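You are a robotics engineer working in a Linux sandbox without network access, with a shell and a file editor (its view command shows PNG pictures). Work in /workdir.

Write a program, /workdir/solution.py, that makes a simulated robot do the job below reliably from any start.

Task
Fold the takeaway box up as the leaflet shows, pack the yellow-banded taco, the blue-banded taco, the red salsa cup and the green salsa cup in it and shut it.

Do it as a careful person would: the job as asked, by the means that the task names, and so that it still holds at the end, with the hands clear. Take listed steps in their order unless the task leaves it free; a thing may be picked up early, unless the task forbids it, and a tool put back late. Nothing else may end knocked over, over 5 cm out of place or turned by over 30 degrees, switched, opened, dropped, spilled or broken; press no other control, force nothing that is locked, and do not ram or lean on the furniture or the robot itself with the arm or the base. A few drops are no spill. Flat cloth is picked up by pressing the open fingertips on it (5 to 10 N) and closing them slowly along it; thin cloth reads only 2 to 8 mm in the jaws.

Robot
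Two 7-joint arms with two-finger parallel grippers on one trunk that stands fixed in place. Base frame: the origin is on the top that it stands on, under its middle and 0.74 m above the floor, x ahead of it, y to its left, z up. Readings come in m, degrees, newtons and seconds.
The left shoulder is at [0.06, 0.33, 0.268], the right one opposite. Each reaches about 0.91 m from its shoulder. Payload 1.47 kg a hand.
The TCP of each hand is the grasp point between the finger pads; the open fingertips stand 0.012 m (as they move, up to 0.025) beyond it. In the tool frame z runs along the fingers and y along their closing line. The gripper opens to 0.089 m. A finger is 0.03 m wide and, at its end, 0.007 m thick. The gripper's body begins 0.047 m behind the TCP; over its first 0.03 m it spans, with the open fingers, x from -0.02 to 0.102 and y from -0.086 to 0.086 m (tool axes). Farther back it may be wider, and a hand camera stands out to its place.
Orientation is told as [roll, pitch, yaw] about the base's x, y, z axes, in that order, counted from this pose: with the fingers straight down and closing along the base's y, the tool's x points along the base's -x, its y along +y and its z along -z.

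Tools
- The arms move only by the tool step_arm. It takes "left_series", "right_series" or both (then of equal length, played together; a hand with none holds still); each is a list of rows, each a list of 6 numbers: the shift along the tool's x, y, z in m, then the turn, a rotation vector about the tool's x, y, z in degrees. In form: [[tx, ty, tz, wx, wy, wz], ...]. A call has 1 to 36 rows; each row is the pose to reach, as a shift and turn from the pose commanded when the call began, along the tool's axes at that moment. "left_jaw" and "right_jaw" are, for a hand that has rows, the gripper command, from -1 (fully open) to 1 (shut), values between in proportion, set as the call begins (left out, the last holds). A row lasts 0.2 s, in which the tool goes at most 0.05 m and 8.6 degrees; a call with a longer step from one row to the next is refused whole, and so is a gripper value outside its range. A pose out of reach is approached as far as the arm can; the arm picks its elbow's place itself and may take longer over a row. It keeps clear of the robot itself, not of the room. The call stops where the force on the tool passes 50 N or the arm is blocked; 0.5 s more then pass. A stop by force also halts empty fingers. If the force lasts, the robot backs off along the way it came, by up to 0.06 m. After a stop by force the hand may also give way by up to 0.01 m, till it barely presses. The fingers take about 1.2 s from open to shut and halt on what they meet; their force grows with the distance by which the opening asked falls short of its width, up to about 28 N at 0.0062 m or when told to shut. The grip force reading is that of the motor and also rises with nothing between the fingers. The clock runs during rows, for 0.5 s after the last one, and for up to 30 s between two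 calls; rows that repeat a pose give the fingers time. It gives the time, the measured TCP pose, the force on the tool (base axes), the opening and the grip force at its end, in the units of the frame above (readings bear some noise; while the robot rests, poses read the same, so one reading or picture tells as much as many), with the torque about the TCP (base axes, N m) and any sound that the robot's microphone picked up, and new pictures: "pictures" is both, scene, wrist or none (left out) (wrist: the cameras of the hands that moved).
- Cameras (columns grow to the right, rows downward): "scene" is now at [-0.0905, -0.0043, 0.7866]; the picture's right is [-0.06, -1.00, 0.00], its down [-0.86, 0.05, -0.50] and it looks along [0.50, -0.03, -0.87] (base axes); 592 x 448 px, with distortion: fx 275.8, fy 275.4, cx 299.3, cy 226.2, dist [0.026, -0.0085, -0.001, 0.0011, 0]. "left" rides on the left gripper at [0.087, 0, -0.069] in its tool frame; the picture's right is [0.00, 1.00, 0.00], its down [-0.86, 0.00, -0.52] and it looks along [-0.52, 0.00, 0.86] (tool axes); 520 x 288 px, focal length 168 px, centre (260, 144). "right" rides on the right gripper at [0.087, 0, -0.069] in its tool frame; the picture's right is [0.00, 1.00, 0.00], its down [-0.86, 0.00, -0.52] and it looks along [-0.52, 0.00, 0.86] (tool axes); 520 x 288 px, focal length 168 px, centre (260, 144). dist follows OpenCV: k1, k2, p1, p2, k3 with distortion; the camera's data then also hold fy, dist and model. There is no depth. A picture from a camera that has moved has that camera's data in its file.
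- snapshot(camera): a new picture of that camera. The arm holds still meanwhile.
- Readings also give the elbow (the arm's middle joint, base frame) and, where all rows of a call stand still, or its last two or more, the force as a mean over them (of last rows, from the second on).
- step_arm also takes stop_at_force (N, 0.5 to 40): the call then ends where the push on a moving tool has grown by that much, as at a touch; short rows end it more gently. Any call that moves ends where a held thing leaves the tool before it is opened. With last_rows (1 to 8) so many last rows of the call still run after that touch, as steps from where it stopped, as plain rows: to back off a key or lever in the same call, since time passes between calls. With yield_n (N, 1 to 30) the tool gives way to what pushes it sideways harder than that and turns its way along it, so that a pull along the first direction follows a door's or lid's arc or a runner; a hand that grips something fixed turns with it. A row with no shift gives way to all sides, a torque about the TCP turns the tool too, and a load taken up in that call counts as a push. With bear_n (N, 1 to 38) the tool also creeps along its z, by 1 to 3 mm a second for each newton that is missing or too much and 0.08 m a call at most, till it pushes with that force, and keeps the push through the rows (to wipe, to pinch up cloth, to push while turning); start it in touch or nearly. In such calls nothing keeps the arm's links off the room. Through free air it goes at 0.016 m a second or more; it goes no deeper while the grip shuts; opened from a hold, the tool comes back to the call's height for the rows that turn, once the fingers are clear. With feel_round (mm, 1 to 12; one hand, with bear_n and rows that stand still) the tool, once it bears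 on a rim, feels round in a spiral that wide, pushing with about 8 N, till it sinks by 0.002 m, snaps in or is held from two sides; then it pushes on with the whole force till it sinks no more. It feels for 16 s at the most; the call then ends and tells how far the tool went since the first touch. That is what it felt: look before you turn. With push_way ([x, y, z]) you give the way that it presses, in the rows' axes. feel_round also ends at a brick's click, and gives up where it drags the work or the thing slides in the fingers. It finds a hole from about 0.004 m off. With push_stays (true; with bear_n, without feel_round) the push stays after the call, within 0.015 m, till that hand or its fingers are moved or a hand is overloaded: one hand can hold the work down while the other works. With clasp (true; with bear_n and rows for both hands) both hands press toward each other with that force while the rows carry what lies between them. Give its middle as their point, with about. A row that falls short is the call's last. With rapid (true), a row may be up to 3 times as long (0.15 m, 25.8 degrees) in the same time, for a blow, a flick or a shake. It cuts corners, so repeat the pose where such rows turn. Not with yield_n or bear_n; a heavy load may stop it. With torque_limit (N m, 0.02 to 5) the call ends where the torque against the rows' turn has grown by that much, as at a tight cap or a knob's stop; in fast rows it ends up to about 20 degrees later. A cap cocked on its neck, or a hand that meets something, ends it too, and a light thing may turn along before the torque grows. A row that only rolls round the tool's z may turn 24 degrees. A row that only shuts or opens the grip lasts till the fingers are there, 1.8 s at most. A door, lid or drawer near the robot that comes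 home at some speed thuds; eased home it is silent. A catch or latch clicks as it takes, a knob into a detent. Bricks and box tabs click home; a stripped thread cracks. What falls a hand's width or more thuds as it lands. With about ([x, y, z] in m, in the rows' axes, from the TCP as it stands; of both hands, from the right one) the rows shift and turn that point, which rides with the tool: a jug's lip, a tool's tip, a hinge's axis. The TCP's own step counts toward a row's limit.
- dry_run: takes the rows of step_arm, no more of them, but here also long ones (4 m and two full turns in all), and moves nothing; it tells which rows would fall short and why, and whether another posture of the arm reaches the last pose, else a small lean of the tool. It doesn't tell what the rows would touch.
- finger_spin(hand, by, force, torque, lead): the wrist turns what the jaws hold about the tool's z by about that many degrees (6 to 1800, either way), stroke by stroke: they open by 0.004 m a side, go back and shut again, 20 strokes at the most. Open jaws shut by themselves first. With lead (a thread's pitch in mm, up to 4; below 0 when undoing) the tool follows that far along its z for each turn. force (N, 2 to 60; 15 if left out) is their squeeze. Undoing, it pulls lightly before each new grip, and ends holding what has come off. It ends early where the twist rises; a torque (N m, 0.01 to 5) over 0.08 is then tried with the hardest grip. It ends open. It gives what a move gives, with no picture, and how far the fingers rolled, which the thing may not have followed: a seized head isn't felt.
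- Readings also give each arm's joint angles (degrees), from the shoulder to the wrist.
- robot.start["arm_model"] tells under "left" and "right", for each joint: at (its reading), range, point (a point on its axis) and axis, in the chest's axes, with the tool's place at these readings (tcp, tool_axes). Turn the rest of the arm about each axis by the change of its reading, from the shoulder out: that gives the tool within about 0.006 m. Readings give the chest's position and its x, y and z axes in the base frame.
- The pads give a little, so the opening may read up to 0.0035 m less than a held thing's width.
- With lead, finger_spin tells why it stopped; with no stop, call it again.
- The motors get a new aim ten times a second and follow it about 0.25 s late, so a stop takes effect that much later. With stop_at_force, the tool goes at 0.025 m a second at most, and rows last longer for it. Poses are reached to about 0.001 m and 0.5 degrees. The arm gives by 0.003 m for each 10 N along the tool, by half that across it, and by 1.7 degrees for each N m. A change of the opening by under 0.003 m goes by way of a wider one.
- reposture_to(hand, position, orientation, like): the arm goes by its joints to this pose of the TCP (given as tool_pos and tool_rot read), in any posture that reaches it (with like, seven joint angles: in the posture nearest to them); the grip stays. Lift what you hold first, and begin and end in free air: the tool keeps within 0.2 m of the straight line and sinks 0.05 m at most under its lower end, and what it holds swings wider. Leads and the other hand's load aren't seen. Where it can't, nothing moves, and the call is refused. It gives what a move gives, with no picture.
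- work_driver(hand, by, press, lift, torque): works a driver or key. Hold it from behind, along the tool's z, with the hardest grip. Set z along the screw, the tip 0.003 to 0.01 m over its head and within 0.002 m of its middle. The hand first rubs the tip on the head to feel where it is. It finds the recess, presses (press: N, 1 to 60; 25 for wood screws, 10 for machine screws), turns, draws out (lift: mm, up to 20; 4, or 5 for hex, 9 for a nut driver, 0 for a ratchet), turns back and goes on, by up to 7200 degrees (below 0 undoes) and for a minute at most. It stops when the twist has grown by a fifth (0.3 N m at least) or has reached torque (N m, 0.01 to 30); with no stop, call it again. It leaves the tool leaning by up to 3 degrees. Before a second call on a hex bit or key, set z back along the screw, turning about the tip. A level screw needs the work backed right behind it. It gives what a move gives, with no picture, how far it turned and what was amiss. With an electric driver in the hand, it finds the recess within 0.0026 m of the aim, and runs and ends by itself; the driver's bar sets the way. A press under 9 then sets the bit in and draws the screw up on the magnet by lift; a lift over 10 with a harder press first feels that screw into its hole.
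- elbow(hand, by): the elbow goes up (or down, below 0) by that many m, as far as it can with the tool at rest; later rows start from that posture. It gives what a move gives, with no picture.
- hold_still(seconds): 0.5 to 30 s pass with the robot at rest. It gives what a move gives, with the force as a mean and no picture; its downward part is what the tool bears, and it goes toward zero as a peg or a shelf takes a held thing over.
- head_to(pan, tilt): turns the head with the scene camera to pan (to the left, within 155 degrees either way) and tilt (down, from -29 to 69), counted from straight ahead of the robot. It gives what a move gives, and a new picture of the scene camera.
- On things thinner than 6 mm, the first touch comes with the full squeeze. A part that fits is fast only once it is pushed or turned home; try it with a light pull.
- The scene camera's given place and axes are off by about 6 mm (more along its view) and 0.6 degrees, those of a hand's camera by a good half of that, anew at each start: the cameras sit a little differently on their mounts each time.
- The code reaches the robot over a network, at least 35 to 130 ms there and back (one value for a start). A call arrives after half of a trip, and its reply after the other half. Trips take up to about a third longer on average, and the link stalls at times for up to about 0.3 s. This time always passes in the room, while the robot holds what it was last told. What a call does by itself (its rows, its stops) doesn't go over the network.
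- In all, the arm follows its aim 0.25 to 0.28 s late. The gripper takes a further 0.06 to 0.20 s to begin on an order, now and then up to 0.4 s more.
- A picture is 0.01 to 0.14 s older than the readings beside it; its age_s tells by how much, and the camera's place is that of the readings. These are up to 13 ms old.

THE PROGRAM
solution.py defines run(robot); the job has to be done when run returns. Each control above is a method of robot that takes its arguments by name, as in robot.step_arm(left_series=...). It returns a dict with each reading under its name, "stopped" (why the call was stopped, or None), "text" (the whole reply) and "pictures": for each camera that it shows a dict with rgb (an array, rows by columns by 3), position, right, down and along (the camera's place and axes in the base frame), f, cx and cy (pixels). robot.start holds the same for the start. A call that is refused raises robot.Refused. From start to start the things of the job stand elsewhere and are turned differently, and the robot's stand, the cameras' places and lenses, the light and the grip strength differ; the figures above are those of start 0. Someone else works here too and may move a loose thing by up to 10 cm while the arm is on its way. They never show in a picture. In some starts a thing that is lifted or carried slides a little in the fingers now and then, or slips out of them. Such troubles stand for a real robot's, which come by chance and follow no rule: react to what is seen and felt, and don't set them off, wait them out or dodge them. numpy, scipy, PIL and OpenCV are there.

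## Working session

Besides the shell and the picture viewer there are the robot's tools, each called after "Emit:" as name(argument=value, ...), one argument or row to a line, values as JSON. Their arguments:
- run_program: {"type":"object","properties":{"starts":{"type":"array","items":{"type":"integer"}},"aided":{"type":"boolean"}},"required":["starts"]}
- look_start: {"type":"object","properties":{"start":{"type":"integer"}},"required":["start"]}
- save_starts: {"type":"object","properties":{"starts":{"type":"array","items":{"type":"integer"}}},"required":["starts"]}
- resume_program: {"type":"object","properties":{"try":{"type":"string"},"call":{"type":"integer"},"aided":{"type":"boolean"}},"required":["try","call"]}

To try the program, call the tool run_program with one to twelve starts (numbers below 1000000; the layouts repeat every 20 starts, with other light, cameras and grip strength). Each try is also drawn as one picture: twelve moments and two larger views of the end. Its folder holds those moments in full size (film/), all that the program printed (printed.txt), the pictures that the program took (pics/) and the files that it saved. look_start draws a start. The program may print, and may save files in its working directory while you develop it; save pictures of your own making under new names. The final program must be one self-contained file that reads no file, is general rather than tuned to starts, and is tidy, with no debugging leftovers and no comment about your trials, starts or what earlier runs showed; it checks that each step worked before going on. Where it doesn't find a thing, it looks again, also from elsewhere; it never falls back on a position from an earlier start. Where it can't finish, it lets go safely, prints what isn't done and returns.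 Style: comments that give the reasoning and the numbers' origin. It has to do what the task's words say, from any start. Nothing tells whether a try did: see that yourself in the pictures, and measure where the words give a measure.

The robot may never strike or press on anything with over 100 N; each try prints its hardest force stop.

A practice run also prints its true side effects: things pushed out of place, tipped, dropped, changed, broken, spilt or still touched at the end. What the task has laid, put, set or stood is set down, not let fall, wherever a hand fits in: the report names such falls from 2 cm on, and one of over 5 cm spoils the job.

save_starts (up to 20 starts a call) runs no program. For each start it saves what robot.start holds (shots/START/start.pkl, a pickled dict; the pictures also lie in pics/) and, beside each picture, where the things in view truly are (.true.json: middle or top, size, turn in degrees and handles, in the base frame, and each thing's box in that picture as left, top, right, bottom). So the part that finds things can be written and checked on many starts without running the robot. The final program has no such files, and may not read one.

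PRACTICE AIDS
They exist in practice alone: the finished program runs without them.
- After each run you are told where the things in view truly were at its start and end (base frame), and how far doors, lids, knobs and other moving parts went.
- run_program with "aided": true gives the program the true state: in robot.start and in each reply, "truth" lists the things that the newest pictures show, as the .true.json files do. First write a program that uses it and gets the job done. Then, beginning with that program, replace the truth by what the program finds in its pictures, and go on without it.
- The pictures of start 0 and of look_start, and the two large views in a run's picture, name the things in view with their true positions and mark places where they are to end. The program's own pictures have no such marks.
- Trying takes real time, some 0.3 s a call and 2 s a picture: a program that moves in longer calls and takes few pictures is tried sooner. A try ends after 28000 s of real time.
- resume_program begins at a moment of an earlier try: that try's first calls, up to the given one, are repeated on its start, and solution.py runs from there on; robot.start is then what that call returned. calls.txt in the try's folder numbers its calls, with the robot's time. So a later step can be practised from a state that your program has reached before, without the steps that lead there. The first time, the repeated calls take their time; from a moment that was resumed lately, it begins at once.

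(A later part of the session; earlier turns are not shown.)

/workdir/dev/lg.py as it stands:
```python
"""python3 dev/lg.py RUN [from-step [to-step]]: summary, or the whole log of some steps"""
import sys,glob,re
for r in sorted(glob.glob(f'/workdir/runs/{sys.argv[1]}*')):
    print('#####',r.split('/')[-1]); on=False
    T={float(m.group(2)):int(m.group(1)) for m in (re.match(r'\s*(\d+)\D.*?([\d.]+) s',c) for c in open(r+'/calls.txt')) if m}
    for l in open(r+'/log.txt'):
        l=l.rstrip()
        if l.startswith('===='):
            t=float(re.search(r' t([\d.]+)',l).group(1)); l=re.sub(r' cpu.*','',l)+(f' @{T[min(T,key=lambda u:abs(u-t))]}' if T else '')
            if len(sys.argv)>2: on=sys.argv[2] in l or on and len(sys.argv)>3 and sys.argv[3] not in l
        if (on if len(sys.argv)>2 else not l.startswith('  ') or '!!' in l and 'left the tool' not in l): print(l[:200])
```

Emit:
run_program(
  starts=[1000,402,403,404,408,412],
  aided=true,
)

```text
start 1000: the program ran to its end; ended at 1093 s after 524 calls; force stops 0; side effects: none; picture: runs/099_start1000/film.png
truly, at the start (base frame, m): takeaway box middle [0.277, 0.038, 0.002], turned 80.0 degrees; yellow-banded taco middle [0.093, -0.197, 0.014], turned 5.0 degrees; takeaway box inside top [0.273, 0.039, 0.003], turned 80.0 degrees; blue-banded taco middle [0.212, -0.279, 0.014], turned 111.0 degrees; red salsa cup middle [0.233, 0.344, 0.015], turned 48.0 degrees; green salsa cup middle [0.306, 0.318, 0.015], turned -81.0 degrees; takeaway box left front ear middle [0.345, -0.099, 0.002], turned to -0.0 degrees (shut 90.0, open 0.0); takeaway box front wall middle [0.368, 0.022, 0.002], turned to 0.0 degrees (shut 90.0, open 0.0); takeaway box left outer wall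 middle [0.254, -0.087, 0.002], turned to 0.0 degrees (shut 90.0, open 0.0); takeaway box left wall top middle [0.248, -0.119, 0.002], turned to 0.0 degrees (shut 90.0, open 0.0); takeaway box left inner wall middle [0.243, -0.15, 0.002], turned to 0.0 degrees (shut 90.0, open 0.0); takeaway box right inner wall middle [0.31, 0.227, 0.002], turned to 0.0 degrees (shut 90.0, open 0.0); takeaway box right front ear middle [0.389, 0.144, 0.002], turned to -0.0 degrees (shut 90.0, open 0.0); takeaway box right wall top middle [0.305, 0.196, 0.002], turned to 0.0 degrees (shut 90.0, open 0.0); takeaway box right outer wall middle [0.299, 0.164, 0.002], turned to 0.0 degrees (shut 90.0, open 0.0); takeaway box left back ear middle [0.164, -0.067, 0.002], turned to 0.0 degrees (shut 90.0, open 0.0)
truly, at the end (base frame, m): takeaway box middle [0.342, 0.003, 0.002], turned 90.0 degrees; yellow-banded taco middle [0.011, -0.169, 0.014], turned 5.0 degrees; takeaway box inside top [0.338, 0.003, 0.003], turned 90.0 degrees; blue-banded taco middle [0.212, -0.279, 0.014], turned 111.0 degrees; red salsa cup middle [0.233, 0.344, 0.015], turned 48.0 degrees; green salsa cup middle [0.306, 0.318, 0.015], turned -81.0 degrees; takeaway box right lid wing middle [0.276, 0.11, 0.124], turned to 14.7 degrees (shut 90.0, open 0.0); takeaway box right wall top middle [0.342, 0.098, 0.06], turned to 88.4 degrees (shut 90.0, open 0.0); takeaway box left lid wing middle [0.271, -0.106, 0.123], turned to 1.2 degrees (shut 90.0, open 0.0); takeaway box left wall top middle [0.342, -0.093, 0.06], turned to 87.8 degrees (shut 90.0, open 0.0); takeaway box right outer wall middle [0.342, 0.101, 0.031], turned to 89.5 degrees (shut 90.0, open 0.0); takeaway box left outer wall middle [0.342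, -0.096, 0.031], turned to 89.5 degrees (shut 90.0, open 0.0); takeaway box right inner wall middle [0.342, 0.094, 0.031], turned to 90.8 degrees (shut 90.0, open 0.0); takeaway box left inner wall middle [0.342, -0.089, 0.031], turned to 91.5 degrees (shut 90.0, open 0.0); takeaway box tuck flap middle [0.265, 0.002, 0.209], turned to 0.0 degrees (shut 90.0, open 0.0); takeaway box lid middle [0.27, 0.002, 0.122], turned to 0.5 degrees (shut 90.0, open 0.0)
truly, parts that move: takeaway box left front ear turns from 90 (shut) to 0 (open) degrees: -0 at the start, -44.3 to 151.2 on the way, 89.5 at the end; takeaway box front wall turns from 90 (shut) to 0 (open) degrees: 0 at the start, 0 to 150.7 on the way, 87.1 at the end; takeaway box left outer wall turns from 90 (shut) to 0 (open) degrees: 0 at the start, 0 to 90.4 on the way, 89.5 at the end; takeaway box left wall top turns from 90 (shut) to 0 (open) degrees: 0 at the start, 0 to 98.2 on the way, 87.8 at the end; takeaway box left inner wall turns from 90 (shut) to 0 (open) degrees: 0 at the start, 0 to 109.1 on the way, 91.5 at the end; takeaway box right inner wall turns from 90 (shut) to 0 (open) degrees: 0 at the start, 0 to 108.8 on the way, 90.8 at the end; takeaway box right front ear turns from 90 (shut) to 0 (open) degrees: -0 at the start, -44.3 to 133.9 on the way, 89.5 at the end; takeaway box right wall top turns from 90 (shut) to 0 (open) degrees: 0 at the start, 0 to 98.2 on the way, 88.4 at the end
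While trying to pack the yellow-banded taco: the yellow-banded taco is gone.
While trying to pack the yellow-banded taco: the yellow-banded taco cannot be found.
While trying to pack the yellow-banded taco: the yellow-banded taco cannot be found.
While trying to pack the yellow-banded taco: the yellow-banded taco cannot be found.
While trying to pack the yellow-banded taco: the yellow-banded taco cannot be found.
While trying to pack the yellow-banded taco: the yellow-banded taco cannot be found.
Stopped, as six tries to pack the yellow-banded taco have failed. Not done: pack the yellow-banded taco; pack the blue-banded taco; make room for the cups; pack the red salsa cup; pack the green salsa cup; fold the left wing in; fold the right wing in; crease the flap and the lid; shut the lid; bring the box back from the table's edge.

start 402: the program ran to its end; ended at 1105 s after 535 calls; force stops 0; side effects: order taco0 was dropped, not set down; order green was dropped, not set down; yellow-banded taco was let fall 7 cm into its place; green salsa cup was let fall 7 cm into its place; picture: runs/099_start402/film.png
truly, at the start (base frame, m): takeaway box middle [0.255, -0.086, 0.002], turned 79.0 degrees; yellow-banded taco middle [0.343, -0.319, 0.014], turned -39.0 degrees; takeaway box inside top [0.251, -0.085, 0.003], turned 79.0 degrees; blue-banded taco middle [0.219, -0.377, 0.014], turned -79.0 degrees; red salsa cup middle [0.098, 0.193, 0.015], turned -146.0 degrees; green salsa cup middle [0.19, 0.233, 0.015], turned 37.0 degrees; takeaway box right front ear middle [0.368, 0.019, 0.002], turned to -0.0 degrees (shut 90.0, open 0.0); takeaway box right wall top middle [0.285, 0.071, 0.002], turned to 0.0 degrees (shut 90.0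, open 0.0); takeaway box right inner wall middle [0.291, 0.103, 0.002], turned to 0.0 degrees (shut 90.0, open 0.0); takeaway box left front ear middle [0.322, -0.224, 0.002], turned to -0.0 degrees (shut 90.0, open 0.0); takeaway box right outer wall middle [0.279, 0.04, 0.002], turned to 0.0 degrees (shut 90.0, open 0.0); takeaway box front wall middle [0.346, -0.103, 0.002], turned to 0.0 degrees (shut 90.0, open 0.0); takeaway box left inner wall middle [0.219, -0.274, 0.002], turned to 0.0 degrees (shut 90.0, open 0.0); takeaway box left wall top middle [0.225, -0.243, 0.002], turned to 0.0 degrees (shut 90.0, open 0.0); takeaway box left outer wall middle [0.231, -0.211, 0.002], turned to 0.0 degrees (shut 90.0, open 0.0); takeaway box right back ear middle [0.188, 0.053, 0.002], turned to 0.0 degrees (shut 90.0, open 0.0)
truly, at the end (base frame, m): takeaway box middle [0.342, 0.002, 0.002], turned 90.0 degrees; yellow-banded taco middle [0.334, -0.06, 0.017], turned 0.0 degrees; takeaway box inside top [0.338, 0.002, 0.003], turned 90.0 degrees; blue-banded taco middle [0.341, -0.019, 0.017], turned 0.0 degrees; red salsa cup middle [0.312, 0.043, 0.018], turned -115.0 degrees; green salsa cup middle [0.355, 0.059, 0.018], turned 50.0 degrees; takeaway box right wall top middle [0.342, 0.097, 0.06], turned to 84.9 degrees (shut 90.0, open 0.0); takeaway box left wall top middle [0.342, -0.093, 0.06], turned to 83.6 degrees (shut 90.0, open 0.0); takeaway box right lid wing middle [0.268, 0.11, 0.123], turned to 0.1 degrees (shut 90.0, open 0.0); takeaway box left lid wing middle [0.269, -0.106, 0.123], turned to 1.2 degrees (shut 90.0, open 0.0); takeaway box right outer wall middle [0.342, 0.101, 0.031], turned to 89.5 degrees (shut 90.0, open 0.0); takeaway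 box right inner wall middle [0.342, 0.093, 0.032], turned to 94.4 degrees (shut 90.0, open 0.0); takeaway box left outer wall middle [0.342, -0.097, 0.031], turned to 89.5 degrees (shut 90.0, open 0.0); takeaway box left inner wall middle [0.342, -0.089, 0.032], turned to 95.7 degrees (shut 90.0, open 0.0); takeaway box tuck flap middle [0.26, 0.002, 0.209], turned to 0.0 degrees (shut 90.0, open 0.0); takeaway box lid middle [0.268, 0.002, 0.122], turned to -1.5 degrees (shut 90.0, open 0.0)
truly, parts that move: takeaway box right front ear turns from 90 (shut) to 0 (open) degrees: -0 at the start, -46.1 to 151.2 on the way, 89.6 at the end; takeaway box right wall top turns from 90 (shut) to 0 (open) degrees: 0 at the start, 0 to 98 on the way, 84.9 at the end; takeaway box right inner wall turns from 90 (shut) to 0 (open) degrees: 0 at the start, 0 to 109.8 on the way, 94.4 at the end; takeaway box left front ear turns from 90 (shut) to 0 (open) degrees: -0 at the start, -46.1 to 151.2 on the way, 89.6 at the end; takeaway box right outer wall turns from 90 (shut) to 0 (open) degrees: 0 at the start, -0.1 to 90.4 on the way, 89.5 at the end; takeaway box front wall turns from 90 (shut) to 0 (open) degrees: 0 at the start, 0 to 151.2 on the way, 90.3 at the end; takeaway box left inner wall turns from 90 (shut) to 0 (open) degrees: 0 at the start, 0 to 109.9 on the way, 95.7 at the end; takeaway box left wall top turns from 90 (shut) to 0 (open) degrees: 0 at the start, 0 to 98.1 on the way, 83.6 at the end
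While trying to pack the yellow-banded taco: TEST slip.
While trying to pack the green salsa cup: TEST slip.
While trying to pack the green salsa cup: the green salsa cup is gone.
While trying to pack the green salsa cup: the left hand met something.
While trying to pack the green salsa cup: the green salsa cup is gone.
While trying to pack the green salsa cup: the green salsa cup is gone.
While trying to pack the green salsa cup: the green salsa cup is gone.
Stopped, as six tries to pack the green salsa cup have failed. Not done: pack the green salsa cup; fold the left wing in; fold the right wing in; crease the flap and the lid; shut the lid; bring the box back from the table's edge.

start 403: the program ran to its end; ended at 966 s after 471 calls; force stops 0; side effects: order taco1 was dropped, not set down; blue-banded taco was let fall 7 cm into its place; picture: runs/099_start403/film.png
truly, at the start (base frame, m): takeaway box middle [0.226, 0.087, 0.002], turned 87.0 degrees; yellow-banded taco middle [0.222, -0.231, 0.014], turned -47.0 degrees; takeaway box inside top [0.222, 0.087, 0.003], turned 87.0 degrees; blue-banded taco middle [0.277, -0.345, 0.014], turned 19.0 degrees; red salsa cup middle [0.364, 0.384, 0.015], turned -133.0 degrees; green salsa cup middle [0.182, 0.369, 0.015], turned 155.0 degrees; takeaway box right front ear middle [0.324, 0.206, 0.002], turned to -0.0 degrees (shut 90.0, open 0.0); takeaway box right wall top middle [0.234, 0.247, 0.002], turned to 0.0 degrees (shut 90.0, open 0.0); takeaway box right inner wall middle [0.235, 0.279, 0.002], turned to 0.0 degrees (shut 90.0, open 0.0); takeaway box right outer wall middle [0.232, 0.215, 0.002], turned to 0.0 degrees (shut 90.0, open 0.0); takeaway box left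 front ear middle [0.313, -0.04, 0.002], turned to -0.0 degrees (shut 90.0, open 0.0); takeaway box front wall middle [0.319, 0.083, 0.002], turned to 0.0 degrees (shut 90.0, open 0.0); takeaway box left wall top middle [0.219, -0.073, 0.002], turned to 0.0 degrees (shut 90.0, open 0.0); takeaway box left outer wall middle [0.221, -0.04, 0.002], turned to 0.0 degrees (shut 90.0, open 0.0); takeaway box left inner wall middle [0.218, -0.104, 0.002], turned to 0.0 degrees (shut 90.0, open 0.0); takeaway box right back ear middle [0.14, 0.215, 0.002], turned to 0.0 degrees (shut 90.0, open 0.0)
truly, at the end (base frame, m): takeaway box middle [0.339, 0.001, 0.002], turned 88.0 degrees; yellow-banded taco middle [0.334, -0.04, 0.017], turned -1.0 degrees; takeaway box inside top [0.335, 0.001, 0.003], turned 88.0 degrees; blue-banded taco middle [0.33, 0.034, 0.017], turned 0.0 degrees; red salsa cup middle [0.364, 0.384, 0.015], turned -133.0 degrees; green salsa cup middle [0.182, 0.369, 0.015], turned 155.0 degrees; takeaway box right lid wing middle [0.273, 0.111, 0.124], turned to 0.1 degrees (shut 90.0, open 0.0); takeaway box right wall top middle [0.342, 0.096, 0.06], turned to 90.0 degrees (shut 90.0, open 0.0); takeaway box left wall top middle [0.336, -0.094, 0.06], turned to 88.4 degrees (shut 90.0, open 0.0); takeaway box left lid wing middle [0.266, -0.105, 0.124], turned to 0.4 degrees (shut 90.0, open 0.0); takeaway box right outer wall middle [0.342, 0.099, 0.031], turned to 89.5 degrees (shut 90.0, open 0.0); takeaway box left outer wall middle [0.336, -0.098, 0.031], turned to 89.5 degrees (shut 90.0, open 0.0); takeaway box right inner wall middle [0.342, 0.092, 0.031], turned to 89.3 degrees (shut 90.0, open 0.0); takeaway box left inner wall middle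 [0.336, -0.091, 0.031], turned to 90.9 degrees (shut 90.0, open 0.0); takeaway box tuck flap middle [0.269, 0.003, 0.21], turned to 5.2 degrees (shut 90.0, open 0.0); takeaway box lid middle [0.269, 0.003, 0.122], turned to 2.2 degrees (shut 90.0, open 0.0)
truly, parts that move: takeaway box right front ear turns from 90 (shut) to 0 (open) degrees: -0 at the start, -48.4 to 149 on the way, 89.6 at the end; takeaway box right wall top turns from 90 (shut) to 0 (open) degrees: 0 at the start, 0 to 98 on the way, 90 at the end; takeaway box right inner wall turns from 90 (shut) to 0 (open) degrees: 0 at the start, 0 to 109.7 on the way, 89.3 at the end; takeaway box right outer wall turns from 90 (shut) to 0 (open) degrees: 0 at the start, -0.1 to 90.5 on the way, 89.5 at the end; takeaway box left front ear turns from 90 (shut) to 0 (open) degrees: -0 at the start, -48.4 to 150.1 on the way, 89.6 at the end; takeaway box front wall turns from 90 (shut) to 0 (open) degrees: 0 at the start, 0 to 151.8 on the way, 90.4 at the end; takeaway box left wall top turns from 90 (shut) to 0 (open) degrees: 0 at the start, 0 to 98.2 on the way, 88.4 at the end; takeaway box left outer wall turns from 90 (shut) to 0 (open) degrees: 0 at the start, 0 to 90.5 on the way, 89.5 at the end
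While trying to pack the blue-banded taco: stopped in row 8 (right hand): the held thing left the tool; the commanded pose is now the measured one.
While trying to pack the blue-banded taco: TEST slip.
While trying to pack the blue-banded taco: the blue-banded taco is gone.
While trying to pack the blue-banded taco: the blue-banded taco is gone.
While trying to pack the blue-banded taco: the blue-banded taco is gone.
While trying to pack the blue-banded taco: the blue-banded taco is gone.
Stopped, as six tries to pack the blue-banded taco have failed. Not done: pack the blue-banded taco; make room for the cups; pack the red salsa cup; pack the green salsa cup; fold the left wing in; fold the right wing in; crease the flap and the lid; shut the lid; bring the box back from the table's edge.

start 404: the program ran to its end; ended at 1165 s after 603 calls; force stops 0; side effects: order taco0 was dropped, not set down; order green was dropped, not set down; yellow-banded taco was let fall 7 cm into its place; green salsa cup was let fall 9 cm into its place; picture: runs/099_start404/film.png
truly, at the start (base frame, m): takeaway box middle [0.273, 0.063, 0.002], turned 92.0 degrees; yellow-banded taco middle [0.268, -0.254, 0.014], turned -49.0 degrees; takeaway box inside top [0.269, 0.063, 0.003], turned 92.0 degrees; blue-banded taco middle [0.151, -0.193, 0.014], turned -50.0 degrees; red salsa cup middle [0.314, 0.408, 0.015], turned -126.0 degrees; takeaway box left front ear middle [0.369, -0.057, 0.002], turned to -0.0 degrees (shut 90.0, open 0.0); takeaway box front wall middle [0.365, 0.066, 0.002], turned to 0.0 degrees (shut 90.0, open 0.0); takeaway box left outer wall middle [0.277, -0.065, 0.002], turned to 0.0 degrees (shut 90.0, open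 0.0); takeaway box left wall top middle [0.278, -0.097, 0.002], turned to 0.0 degrees (shut 90.0, open 0.0); takeaway box left inner wall middle [0.279, -0.129, 0.002], turned to 0.0 degrees (shut 90.0, open 0.0); takeaway box right front ear middle [0.36, 0.189, 0.002], turned to -0.0 degrees (shut 90.0, open 0.0); takeaway box right inner wall middle [0.266, 0.254, 0.002], turned to 0.0 degrees (shut 90.0, open 0.0); takeaway box right wall top middle [0.267, 0.223, 0.002], turned to 0.0 degrees (shut 90.0, open 0.0); takeaway box left back ear middle [0.185, -0.064, 0.002], turned to 0.0 degrees (shut 90.0, open 0.0); takeaway box right outer wall middle [0.268, 0.19, 0.002], turned to 0.0 degrees (shut 90.0, open 0.0); takeaway box back wall middle [0.18, 0.06, 0.002], turned to -0.0 degrees (shut 90.0, open 0.0)
truly, at the end (base frame, m): takeaway box middle [0.336, -0.016, 0.002], turned 87.0 degrees; yellow-banded taco middle [0.321, -0.085, 0.017], turned -3.0 degrees; takeaway box inside top [0.332, -0.016, 0.003], turned 87.0 degrees; blue-banded taco middle [0.323, -0.046, 0.017], turned 177.0 degrees; red salsa cup middle [0.296, -0.002, 0.018], turned -171.0 degrees; green salsa cup middle [0.326, 0.051, 0.018], turned 5.0 degrees; takeaway box right lid wing middle [0.271, 0.096, 0.123], turned to 0.0 degrees (shut 90.0, open 0.0); takeaway box right wall top middle [0.341, 0.079, 0.06], turned to 85.5 degrees (shut 90.0, open 0.0); takeaway box left wall top middle [0.33, -0.111, 0.06], turned to 86.0 degrees (shut 90.0, open 0.0); takeaway box left lid wing middle [0.259, -0.12, 0.123], turned to 1.1 degrees (shut 90.0, open 0.0); takeaway box right outer wall middle [0.342, 0.082, 0.031], turned to 89.5 degrees (shut 90.0, open 0.0); takeaway box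 right inner wall middle [0.341, 0.075, 0.032], turned to 93.8 degrees (shut 90.0, open 0.0); takeaway box left outer wall middle [0.33, -0.114, 0.031], turned to 89.5 degrees (shut 90.0, open 0.0); takeaway box left inner wall middle [0.331, -0.107, 0.031], turned to 93.3 degrees (shut 90.0, open 0.0); takeaway box tuck flap middle [0.26, -0.012, 0.209], turned to 0.0 degrees (shut 90.0, open 0.0); takeaway box lid middle [0.265, -0.012, 0.122], turned to 0.7 degrees (shut 90.0, open 0.0)
truly, parts that move: takeaway box left front ear turns from 90 (shut) to 0 (open) degrees: -0 at the start, -27.9 to 151.4 on the way, 89.5 at the end; takeaway box front wall turns from 90 (shut) to 0 (open) degrees: 0 at the start, 0 to 146.9 on the way, 88.1 at the end; takeaway box left outer wall turns from 90 (shut) to 0 (open) degrees: 0 at the start, 0 to 90.4 on the way, 89.5 at the end; takeaway box left wall top turns from 90 (shut) to 0 (open) degrees: 0 at the start, 0 to 97.5 on the way, 86 at the end; takeaway box left inner wall turns from 90 (shut) to 0 (open) degrees: 0 at the start, 0 to 99.9 on the way, 93.3 at the end; takeaway box right front ear turns from 90 (shut) to 0 (open) degrees: -0 at the start, -27.9 to 151.9 on the way, 89.5 at the end; takeaway box right inner wall turns from 90 (shut) to 0 (open) degrees: 0 at the start, 0 to 101.6 on the way, 93.8 at the end; takeaway box right wall top turns from 90 (shut) to 0 (open) degrees: 0 at the start, 0 to 98.1 on the way, 85.5 at the end
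While trying to pack the yellow-banded taco: TEST slip.
While trying to pack the green salsa cup: TEST slip.
While trying to pack the green salsa cup: the green salsa cup has slipped out.
While trying to pack the green salsa cup: the left hand met something.
While trying to pack the green salsa cup: the left hand met something.
While trying to pack the green salsa cup: the left hand met something.
While trying to pack the green salsa cup: the left hand met something.
Stopped, as six tries to pack the green salsa cup have failed. Not done: pack the green salsa cup; fold the left wing in; fold the right wing in; crease the flap and the lid; shut the lid; bring the box back from the table's edge.

start 408: the program ran to its end; ended at 1219 s after 612 calls; force stops 0; side effects: order green was dropped, not set down; green salsa cup was let fall 6 cm into its place; picture: runs/099_start408/film.png
truly, at the start (base frame, m): takeaway box middle [0.259, 0.098, 0.002], turned 115.0 degrees; yellow-banded taco middle [0.043, -0.164, 0.014], turned 147.0 degrees; takeaway box inside top [0.255, 0.097, 0.003], turned 115.0 degrees; blue-banded taco middle [0.303, -0.311, 0.014], turned -159.0 degrees; red salsa cup middle [0.329, 0.368, 0.015], turned 52.0 degrees; green salsa cup middle [0.2, 0.377, 0.015], turned -117.0 degrees; takeaway box left inner wall middle [0.339, -0.075, 0.002], turned to 0.0 degrees (shut 90.0, open 0.0); takeaway box left wall top middle [0.326, -0.047, 0.002], turned to 0.0 degrees (shut 90.0, open 0.0); takeaway box left front ear middle [0.394, 0.025, 0.002], turned to -0.0 degrees (shut 90.0, open 0.0); takeaway box left outer wall middle [0.312, -0.017, 0.002], turned to 0.0 degrees (shut 90.0, open 0.0); takeaway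 box right front ear middle [0.29, 0.249, 0.002], turned to -0.0 degrees (shut 90.0, open 0.0); takeaway box left back ear middle [0.227, -0.052, 0.002], turned to 0.0 degrees (shut 90.0, open 0.0); takeaway box front wall middle [0.343, 0.137, 0.002], turned to 0.0 degrees (shut 90.0, open 0.0); takeaway box right inner wall middle [0.178, 0.272, 0.002], turned to 0.0 degrees (shut 90.0, open 0.0); takeaway box right wall top middle [0.191, 0.243, 0.002], turned to 0.0 degrees (shut 90.0, open 0.0); takeaway box back wall middle [0.174, 0.059, 0.002], turned to -0.0 degrees (shut 90.0, open 0.0)
truly, at the end (base frame, m): takeaway box middle [0.328, 0.059, 0.002], turned 94.0 degrees; yellow-banded taco middle [0.335, 0.002, 0.021], turned 5.0 degrees; takeaway box inside top [0.324, 0.059, 0.003], turned 94.0 degrees; blue-banded taco middle [0.326, 0.04, 0.017], turned -175.0 degrees; red salsa cup middle [0.292, 0.098, 0.018], turned 56.0 degrees; green salsa cup middle [0.364, 0.132, 0.023], turned -100.0 degrees; takeaway box left lid wing middle [0.264, -0.054, 0.123], turned to 0.8 degrees (shut 90.0, open 0.0); takeaway box left wall top middle [0.335, -0.036, 0.06], turned to 91.0 degrees (shut 90.0, open 0.0); takeaway box right wall top middle [0.321, 0.154, 0.06], turned to 88.0 degrees (shut 90.0, open 0.0); takeaway box right lid wing middle [0.248, 0.162, 0.123], turned to 0.0 degrees (shut 90.0, open 0.0); takeaway box left outer wall middle [0.335, -0.039, 0.031], turned to 89.5 degrees (shut 90.0, open 0.0); takeaway box left inner wall middle [0.335, -0.032, 0.031], turned to 88.3 degrees (shut 90.0, open 0.0); takeaway box right outer wall middle [0.321, 0.158, 0.031], turned to 89.5 degrees (shut 90.0, open 0.0); takeaway box right inner wall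 middle [0.322, 0.15, 0.031], turned to 91.3 degrees (shut 90.0, open 0.0); takeaway box tuck flap middle [0.25, 0.054, 0.209], turned to -0.0 degrees (shut 90.0, open 0.0); takeaway box lid middle [0.256, 0.054, 0.122], turned to -0.0 degrees (shut 90.0, open 0.0)
truly, parts that move: takeaway box left inner wall turns from 90 (shut) to 0 (open) degrees: 0 at the start, 0 to 107.7 on the way, 88.3 at the end; takeaway box left wall top turns from 90 (shut) to 0 (open) degrees: 0 at the start, 0 to 98 on the way, 91 at the end; takeaway box left front ear turns from 90 (shut) to 0 (open) degrees: -0 at the start, -56.9 to 151 on the way, 89.6 at the end; takeaway box left outer wall turns from 90 (shut) to 0 (open) degrees: 0 at the start, 0 to 90.4 on the way, 89.5 at the end; takeaway box right front ear turns from 90 (shut) to 0 (open) degrees: -0 at the start, -56.9 to 150.3 on the way, 89.6 at the end; takeaway box left back ear turns from 90 (shut) to 0 (open) degrees: 0 at the start, -26.8 to 145 on the way, 89.5 at the end; takeaway box front wall turns from 90 (shut) to 0 (open) degrees: 0 at the start, 0 to 154.2 on the way, 91.2 at the end; takeaway box right inner wall turns from 90 (shut) to 0 (open) degrees: 0 at the start, 0 to 109.8 on the way, 91.3 at the end
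While trying to pack the yellow-banded taco: TEST slip.
While trying to pack the green salsa cup: TEST slip.
While trying to pack the green salsa cup: the left hand met something.
While trying to pack the green salsa cup: the left hand met something.
While trying to pack the green salsa cup: the green salsa cup is not between the fingers.
While trying to pack the green salsa cup: the green salsa cup is gone.
While trying to pack the green salsa cup: the left hand met something.
Stopped, as six tries to pack the green salsa cup have failed. Not done: pack the green salsa cup; fold the left wing in; fold the right wing in; crease the flap and the lid; shut the lid; bring the box back from the table's edge.

start 412: the program ran to its end; ended at 991 s after 491 calls; force stops 0; side effects: order taco1 was dropped, not set down; blue-banded taco was let fall 7 cm into its place; picture: runs/099_start412/film.png
truly, at the start (base frame, m): takeaway box middle [0.235, 0.066, 0.002], turned 106.0 degrees; yellow-banded taco middle [0.319, -0.336, 0.014], turned -53.0 degrees; takeaway box inside top [0.231, 0.065, 0.003], turned 106.0 degrees; blue-banded taco middle [0.158, -0.267, 0.014], turned 101.0 degrees; red salsa cup middle [0.341, 0.288, 0.015], turned -14.0 degrees; green salsa cup middle [0.27, 0.352, 0.015], turned 97.0 degrees; takeaway box left front ear middle [0.356, -0.028, 0.002], turned to -0.0 degrees (shut 90.0, open 0.0); takeaway box left inner wall middle [0.286, -0.118, 0.002], turned to 0.0 degrees (shut 90.0, open 0.0); takeaway box left wall top middle [0.278, -0.088, 0.002], turned to 0.0 degrees (shut 90.0, open 0.0); takeaway box left outer wall middle [0.269, -0.056, 0.002], turned to 0.0 degrees (shut 90.0, open 0.0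); takeaway box right front ear middle [0.29, 0.21, 0.002], turned to -0.0 degrees (shut 90.0, open 0.0); takeaway box front wall middle [0.324, 0.091, 0.002], turned to 0.0 degrees (shut 90.0, open 0.0); takeaway box right outer wall middle [0.2, 0.189, 0.002], turned to 0.0 degrees (shut 90.0, open 0.0); takeaway box right wall top middle [0.192, 0.22, 0.002], turned to 0.0 degrees (shut 90.0, open 0.0); takeaway box right inner wall middle [0.183, 0.251, 0.002], turned to 0.0 degrees (shut 90.0, open 0.0); takeaway box left back ear middle [0.18, -0.077, 0.002], turned to 0.0 degrees (shut 90.0, open 0.0)
truly, at the end (base frame, m): takeaway box middle [0.343, 0.014, 0.002], turned 90.0 degrees; yellow-banded taco middle [0.34, -0.014, 0.017], turned -3.0 degrees; takeaway box inside top [0.339, 0.014, 0.003], turned 90.0 degrees; blue-banded taco middle [0.333, -0.055, 0.017], turned 0.0 degrees; red salsa cup middle [0.341, 0.288, 0.015], turned -14.0 degrees; green salsa cup middle [0.27, 0.352, 0.015], turned 97.0 degrees; takeaway box right wall top middle [0.342, 0.11, 0.06], turned to 88.1 degrees (shut 90.0, open 0.0); takeaway box left lid wing middle [0.272, -0.095, 0.123], turned to 1.0 degrees (shut 90.0, open 0.0); takeaway box left wall top middle [0.344, -0.081, 0.06], turned to 84.4 degrees (shut 90.0, open 0.0); takeaway box right lid wing middle [0.27, 0.122, 0.123], turned to 0.2 degrees (shut 90.0, open 0.0); takeaway box right outer wall middle [0.342, 0.113, 0.031], turned to 89.5 degrees (shut 90.0, open 0.0); takeaway box left outer wall middle [0.344, -0.084, 0.031], turned to 89.5 degrees (shut 90.0, open 0.0); takeaway box right inner wall middle [0.342, 0.106, 0.031], turned to 91.2 degrees (shut 90.0, open 0.0); takeaway box left inner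 wall middle [0.344, -0.077, 0.032], turned to 94.8 degrees (shut 90.0, open 0.0); takeaway box tuck flap middle [0.266, 0.014, 0.209], turned to 0.0 degrees (shut 90.0, open 0.0); takeaway box lid middle [0.271, 0.014, 0.122], turned to 0.5 degrees (shut 90.0, open 0.0)
truly, parts that move: takeaway box left front ear turns from 90 (shut) to 0 (open) degrees: -0 at the start, -53.7 to 149.4 on the way, 89.6 at the end; takeaway box left inner wall turns from 90 (shut) to 0 (open) degrees: 0 at the start, 0 to 109 on the way, 94.8 at the end; takeaway box left wall top turns from 90 (shut) to 0 (open) degrees: 0 at the start, 0 to 98 on the way, 84.4 at the end; takeaway box left outer wall turns from 90 (shut) to 0 (open) degrees: 0 at the start, 0 to 90.4 on the way, 89.5 at the end; takeaway box right front ear turns from 90 (shut) to 0 (open) degrees: -0 at the start, -53.7 to 151.5 on the way, 89.6 at the end; takeaway box front wall turns from 90 (shut) to 0 (open) degrees: 0 at the start, 0 to 153.3 on the way, 91.1 at the end; takeaway box right outer wall turns from 90 (shut) to 0 (open) degrees: 0 at the start, -0.1 to 90.4 on the way, 89.5 at the end; takeaway box right wall top turns from 90 (shut) to 0 (open) degrees: 0 at the start, 0 to 98.1 on the way, 88.1 at the end
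While trying to pack the blue-banded taco: TEST slip.
While trying to pack the blue-banded taco: the right hand met something.
While trying to pack the blue-banded taco: the right hand met something.
While trying to pack the blue-banded taco: the right hand met something.
While trying to pack the blue-banded taco: the right hand met something.
While trying to pack the blue-banded taco: the right hand met something.
Stopped, as six tries to pack the blue-banded taco have failed. Not done: pack the blue-banded taco; make room for the cups; pack the red salsa cup; pack the green salsa cup; fold the left wing in; fold the right wing in; crease the flap and the lid; shut the lid; bring the box back from the table's edge.
```

```bash
cd /workdir; for d in runs/099*; do echo "## $d"; grep -E "^(DROP|PRINT|FOOD)" $d/log.txt | awk '/^DROP/{on=1} on' | uniq | cut -c1-150 | head -24; done
```

```text
## runs/099_start1000
## runs/099_start402
DROP yel [-0.0032,-0.0594,0.1061]
PRINT While trying to pack the yellow-banded taco: TEST slip.
FOOD yelIN[-10,-61,17]y-0t0 blu[6,-7]y19 red[1,-2] gre[1,-1]
FOOD yelIN[-10,-61,17]y-0t0 bluIN[-3,12,17]y-0t0 red[1,-2] gre[2,-1]
FOOD yelIN[-10,-61,17]y-0t0 bluIN[-3,-20,17]y-0t0 red[1,-2] gre[2,-1]
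FOOD yelIN[-10,-61,17]y-0t0 bluIN[-3,-20,17]y-0t0 redIN[-32,42,18]y65t0 gre[2,-2]
DROP gre [0.0191,0.0587,0.1146]
PRINT While trying to pack the green salsa cup: TEST slip.
FOOD yelIN[-10,-61,17]y-0t0 bluIN[-3,-20,17]y-0t0 redIN[-32,42,18]y65t0 greLOOSE[10,58,18]y50t0seen[2,0]/0
PRINT While trying to pack the green salsa cup: the green salsa cup is gone.
FOOD yelIN[-10,-61,17]y0t0 bluIN[-3,-20,17]y0t0 redIN[-32,42,18]y65t0 greLOOSE[10,58,18]y50t0seen[1,0]/0
PRINT While trying to pack the green salsa cup: the left hand met something.
FOOD yelIN[-10,-61,17]y-0t0 bluIN[-3,-20,17]y-0t0 redIN[-32,42,18]y65t0 greLOOSE[11,58,18]y50t0seen[1,1]/0
PRINT While trying to pack the green salsa cup: the green salsa cup is gone.
FOOD yelIN[-10,-61,17]y-0t0 bluIN[-3,-20,17]y-0t0 redIN[-32,42,18]y65t0 greLOOSE[11,58,18]y50t0seen[1,0]/0
PRINT While trying to pack the green salsa cup: the green salsa cup is gone.
FOOD yelIN[-10,-61,17]y-0t0 bluIN[-3,-20,17]y-0t0 redIN[-32,42,18]y65t0 greLOOSE[12,58,18]y50t0seen[1,0]/0
PRINT While trying to pack the green salsa cup: the green salsa cup is gone.
FOOD yelIN[-10,-61,17]y-0t0 bluIN[-3,-20,17]y-0t0 redIN[-32,42,18]y65t0 greLOOSE[11,58,18]y50t0seen[1,0]/0
PRINT Stopped, as six tries to pack the green salsa cup have failed. Not done: pack the green salsa cup; fold the left wing in; fold the right wing in
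## runs/099_start403
DROP blu [-0.0044,-0.0284,0.1061]
PRINT While trying to pack the blue-banded taco: TEST slip.
FOOD yelIN[-4,-42,17]y1t0 bluLOOSE[-11,32,17]y2t180seen[2,-2]/0 red[1,-2] gre[2,0]
PRINT While trying to pack the blue-banded taco: the blue-banded taco is gone.
FOOD yelIN[-4,-42,17]y1t0 bluLOOSE[-11,32,17]y2t180seen[2,-2]/0 red[1,-2] gre[1,0]
PRINT While trying to pack the blue-banded taco: the blue-banded taco is gone.
FOOD yelIN[-4,-42,17]y1t0 bluLOOSE[-11,32,17]y2t180seen[2,-2]/0 red[1,-2] gre[2,0]
PRINT While trying to pack the blue-banded taco: the blue-banded taco is gone.
FOOD yelIN[-4,-42,17]y1t0 bluLOOSE[-11,32,17]y2t180seen[2,-1]/0 red[1,-2] gre[2,-1]
PRINT While trying to pack the blue-banded taco: the blue-banded taco is gone.
FOOD yelIN[-4,-42,17]y1t0 bluLOOSE[-11,32,17]y2t180seen[1,-2]/0 red[1,-2] gre[3,0]
PRINT Stopped, as six tries to pack the blue-banded taco have failed. Not done: pack the blue-banded taco; make room for the cups; pack the red salsa 
## runs/099_start404
DROP yel [-0.0052,-0.0748,0.1061]
PRINT While trying to pack the yellow-banded taco: TEST slip.
FOOD yelLOOSE[-10,-69,21]y0t23seen[-3,-9]/0 blu[0,-2]y6 red[1,-2] gre[1,-1]
FOOD yelIN[-9,-69,21]y0t22 blu[0,-1]y4 red[1,-2] gre[1,-1]
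FOOD yelIN[-9,-69,21]y0t22 bluIN[-2,13,17]y0t0 red[1,-2] gre[1,-1]
FOOD yelIN[-9,-69,21]y0t22 bluIN[-1,-19,17]y-1t0 red[1,-2] gre[1,-1]
FOOD yelIN[-9,-69,21]y0t22 bluIN[-1,-19,17]y-1t0 redIN[-30,42,18]y53t0 gre[1,-1]
DROP gre [0.0105,0.0834,0.1146]
PRINT While trying to pack the green salsa cup: TEST slip.
FOOD yelIN[-9,-69,21]y0t22 bluIN[-1,-19,17]y-1t0 redIN[-34,40,18]y53t0 greLOOSE[34,69,23]y26t77?
PRINT While trying to pack the green salsa cup: the green salsa cup has slipped out.
FOOD yelIN[-12,-70,17]y-0t0 bluIN[-12,-31,17]y-0t0 redIN[-42,16,18]y10t0 greLOOSE[-16,67,18]y9t0?
PRINT While trying to pack the green salsa cup: the left hand met something.
FOOD yelIN[-12,-69,17]y-0t0 bluIN[-12,-30,17]y-0t0 redIN[-43,13,18]y12t0 greLOOSE[-15,68,18]y9t0seen[1,1]/0
PRINT While trying to pack the green salsa cup: the left hand met something.
FOOD yelIN[-12,-70,17]y0t0 bluIN[-12,-30,17]y0t0 redIN[-43,14,18]y11t0 greLOOSE[-14,67,18]y8t0seen[0,0]/0
PRINT While trying to pack the green salsa cup: the left hand met something.
FOOD yelIN[-12,-70,17]y0t0 bluIN[-12,-30,17]y0t0 redIN[-42,12,18]y11t0 greLOOSE[-15,67,18]y8t0seen[2,0]/0
PRINT While trying to pack the green salsa cup: the left hand met something.
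FOOD yelIN[-12,-69,17]y0t0 bluIN[-12,-30,17]y0t0 redIN[-42,12,18]y12t0 greLOOSE[-15,67,18]y8t0seen[1,1]/0
PRINT Stopped, as six tries to pack the green salsa cup have failed. Not done: pack the green salsa cup; fold the left wing in; fold the right wing in
## runs/099_start408
DROP yel [-0.0058,-0.1006,0.1072]
PRINT While trying to pack the yellow-banded taco: TEST slip.
FOOD yel[-5,5]y2t133 blu[-1,0]y0 red[1,-1] gre[3,-1]
FOOD yel[-6,1]y3t133 blu[-1,-1]y-2 red[1,-1] gre[2,0]
FOOD yelIN[4,-41,21]y0t133 blu[-1,-1]y-2 red[1,-1] gre[3,0]
FOOD yelIN[4,-45,21]y1t133 bluIN[-2,11,17]y1t0 red[1,-1] gre[2,0]
FOOD yelIN[3,-57,21]y0t133 bluIN[-4,-19,17]y0t0 red[1,-1] gre[3,0]
FOOD yelIN[3,-57,21]y0t133 bluIN[-4,-19,17]y0t0 redIN[-30,43,18]y51t0 gre[2,0]
DROP gre [0.0157,0.0726,0.114]
PRINT While trying to pack the green salsa cup: TEST slip.
FOOD yelIN[3,-57,21]y0t133 bluIN[-4,-19,17]y0t0 redIN[-33,42,18]y52t0 greLOOSE[35,56,23]y32t77?
PRINT While trying to pack the green salsa cup: the left hand met something.
FOOD yelIN[4,-57,21]y0t133 bluIN[-3,-19,17]y0t0 redIN[-33,41,18]y52t0 greLOOSE[35,57,23]y32t77seen[0,1]/77
PRINT While trying to pack the green salsa cup: the left hand met something.
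FOOD yelIN[3,-57,21]y-0t133 bluIN[-3,-19,17]y-0t0 redIN[-33,42,18]y52t0 greLOOSE[35,57,23]y32t77seen[1,1]/77
PRINT While trying to pack the green salsa cup: the green salsa cup is not between the fingers.
FOOD yelIN[4,-58,21]y0t133 bluIN[-3,-20,17]y0t0 redIN[-33,41,18]y51t0 greLOOSE[42,70,23]y76t77seen[9,-12]/77
PRINT While trying to pack the green salsa cup: the green salsa cup is gone.
FOOD yelIN[4,-58,21]y0t133 bluIN[-3,-20,17]y0t0 redIN[-33,41,18]y51t0 greLOOSE[42,70,23]y76t77?
PRINT While trying to pack the green salsa cup: the left hand met something.
FOOD yelIN[3,-58,21]y1t133 bluIN[-3,-19,17]y1t0 redIN[-33,41,18]y52t0 greLOOSE[41,70,23]y76t77seen[2,1]/77
PRINT Stopped, as six tries to pack the green salsa cup have failed. Not done: pack the green salsa cup; fold the left wing in; fold the right wing in
## runs/099_start412
DROP blu [-0.0088,-0.0762,0.1061]
PRINT While trying to pack the blue-banded taco: TEST slip.
FOOD yelIN[-3,-27,17]y-3t0 bluLOOSE[-10,-68,17]y-1t0? red[0,-1] gre[1,-2]
PRINT While trying to pack the blue-banded taco: the right hand met something.
FOOD yelIN[-3,-27,17]y-3t0 bluLOOSE[-11,-68,17]y0t0seen[-3,-1]/0 red[0,-1] gre[1,-1]
PRINT While trying to pack the blue-banded taco: the right hand met something.
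FOOD yelIN[-4,-27,17]y-3t0 bluLOOSE[-11,-68,17]y0t0seen[-3,-2]/0 red[0,-1] gre[1,-1]
PRINT While trying to pack the blue-banded taco: the right hand met something.
FOOD yelIN[-3,-27,17]y-3t0 bluLOOSE[-11,-68,17]y-0t0seen[-2,-1]/0 red[0,-1] gre[1,-2]
PRINT While trying to pack the blue-banded taco: the right hand met something.
FOOD yelIN[-3,-28,17]y-3t0 bluLOOSE[-11,-69,17]y-0t0seen[-2,-1]/0 red[0,-1] gre[1,-2]
PRINT While trying to pack the blue-banded taco: the right hand met something.
FOOD yelIN[-3,-28,17]y-3t0 bluLOOSE[-11,-69,17]y-0t0seen[-2,0]/0 red[0,-1] gre[1,-1]
PRINT Stopped, as six tries to pack the blue-banded taco have failed. Not done: pack the blue-banded taco; make room for the cups; pack the red salsa 
```

```bash
cd /workdir; ls src dev/*.py | tr '\n' ' '; python3 dev/lg.py 099_start1000 "pack the yellow" XXX | grep -v -E "joints|stand_by" | cut -c1-150 | head -24; ls runs/099_start1000/pics | grep png | awk -F_ '$1>378 && $1<440' | tr '\n' ' '
```

```text
dev/build.py dev/data.py dev/exp_drop.py dev/exp_lie.py dev/exp_shut.py dev/exp_slip.py dev/final.py dev/final_092.py dev/ft.py dev/gt.py dev/hook.py dev/lg.py dev/lib.py dev/mont.py dev/rect.py dev/sub.py dev/tt.py dev/vt.py dev/why.py  src: 00_head.py 10_card.py 20_vision.py 30_hands.py 40_route.py 50_job.py 60_fold.py 70_food.py 80_lid.py 90_main.py ##### 099_start1000
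==== pack the yellow-banded taco t739.8 @327
  carry:10T t747 L[68,30,91] e[0,0,0] F[0,0,0] w39.9 g0
  pinch:2F t751 L[67,28,30] e[1,-2,-1] F[0,1,1] w39.9 g0
  pinch:3J t754 L[67,28,30] e[1,-2,0] F[0,0,1] w2.9 g25
  carry:17 t757 L[66,30,29] e[0,0,-1] F[0,0,1] w2.9 g25
  carry:18J t759 L[66,30,30] e[0,0,-1] F[0,0,0] w39.9 g0
  carry:19 t760 L[69,29,101] e[0,-1,1] F[0,0,0] w39.9 g0
REVIEW t767.9 at[0.343,0.002,0] err[1.4,-1.3,0.2] fit0.97 front=88 back=87 LO=90 LR=89 LI=91 LFE=90 LBE=90 LW=13 RO=90 RR=89 RI=91 RFE=90 RBE=90
FOOD yel[83,-29]y0 blu[2,-4]y11 red[2,-2] gre[1,-3]
  go_over:28 t776 R[-251,-199,105] e[-1,0,-2] F[0,0,0] w62.3 g0
GRASP yel [0.094,-0.198,5.0,0.0] [5.0,28.0,8.0,0.0]
SIGHT yel None
PRINT While trying to pack the yellow-banded taco: the yellow-banded taco is gone.
REVIEW t794.6 at[0.344,0.002,0] err[1.5,-1.4,0.2] fit0.98 front=88 back=84 LO=90 LR=89 LI=91 LFE=90 LBE=90 LW=17 RO=90 RR=89 RI=91 RFE=90 RBE=90
FOOD yel? blu[3,-3]y9 red[2,-3] gre[1,-2]
PRINT While trying to pack the yellow-banded taco: the yellow-banded taco cannot be found.
REVIEW t853.8 at[0.344,0.002,0] err[1.6,-1.4,0.2] fit0.97 front=88 back=84 LO=90 LR=89 LI=91 LFE=90 LBE=90 LW=19/15 RO=90 RR=89 RI=91 RFE=90 RBE=90 RW
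FOOD yel? blu[2,-4]y10 red[1,-2] gre[1,-2]
PRINT While trying to pack the yellow-banded taco: the yellow-banded taco cannot be found.
REVIEW t912.1 at[0.343,0.002,0] err[1.5,-1.5,0.2] fit0.98 front=88 back=84 LO=90 LR=89 LI=91 LFE=90 LBE=90 LW=19/15 RO=90 RR=89 RI=91 RFE=90 RBE=90 RW
FOOD yel? blu[3,-4]y10 red[1,-2] gre[1,-2]
PRINT While trying to pack the yellow-banded taco: the yellow-banded taco cannot be found.
REVIEW t971.2 at[0.343,0.002,0] err[1.4,-1.3,0.2] fit0.97 front=88 back=84 LO=90 LR=89 LI=91 LFE=90 LBE=90 LW=19/15 RO=90 RR=89 RI=91 RFE=90 RBE=90 RW
379_scene.png 380_left.png 381_right.png 385_right.png 393_scene.png 394_left.png 395_right.png 398_right.png 399_scene.png 402_left.png 403_scene.png 406_right.png 407_scene.png 410_left.png 411_scene.png 414_right.png 415_scene.png 418_left.png 419_scene.png 426_scene.png 427_left.png 428_right.png 431_right.png 432_scene.png 435_left.png 436_scene.png 439_right.png 
```

```bash
cd /workdir; ls; wc -l src/*; ls runs | tail -20
```

```text
data
dev
pics
runs
shots
solution.py
src
start0
   52 src/00_head.py
  124 src/10_card.py
  409 src/20_vision.py
  206 src/30_hands.py
  131 src/40_route.py
  206 src/50_job.py
  417 src/60_fold.py
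  249 src/70_food.py
  166 src/80_lid.py
   89 src/90_main.py
 2049 total
092_start1004
092_start1005
092_start1006
092_start1007
092_start1008
092_start1009
092_start1010
092_start1011
093_start1005
094_start1005
095_start1005
096_start1005
097_start1005
098_start1005
099_start1000
099_start402
099_start403
099_start404
099_start408
099_start412
```

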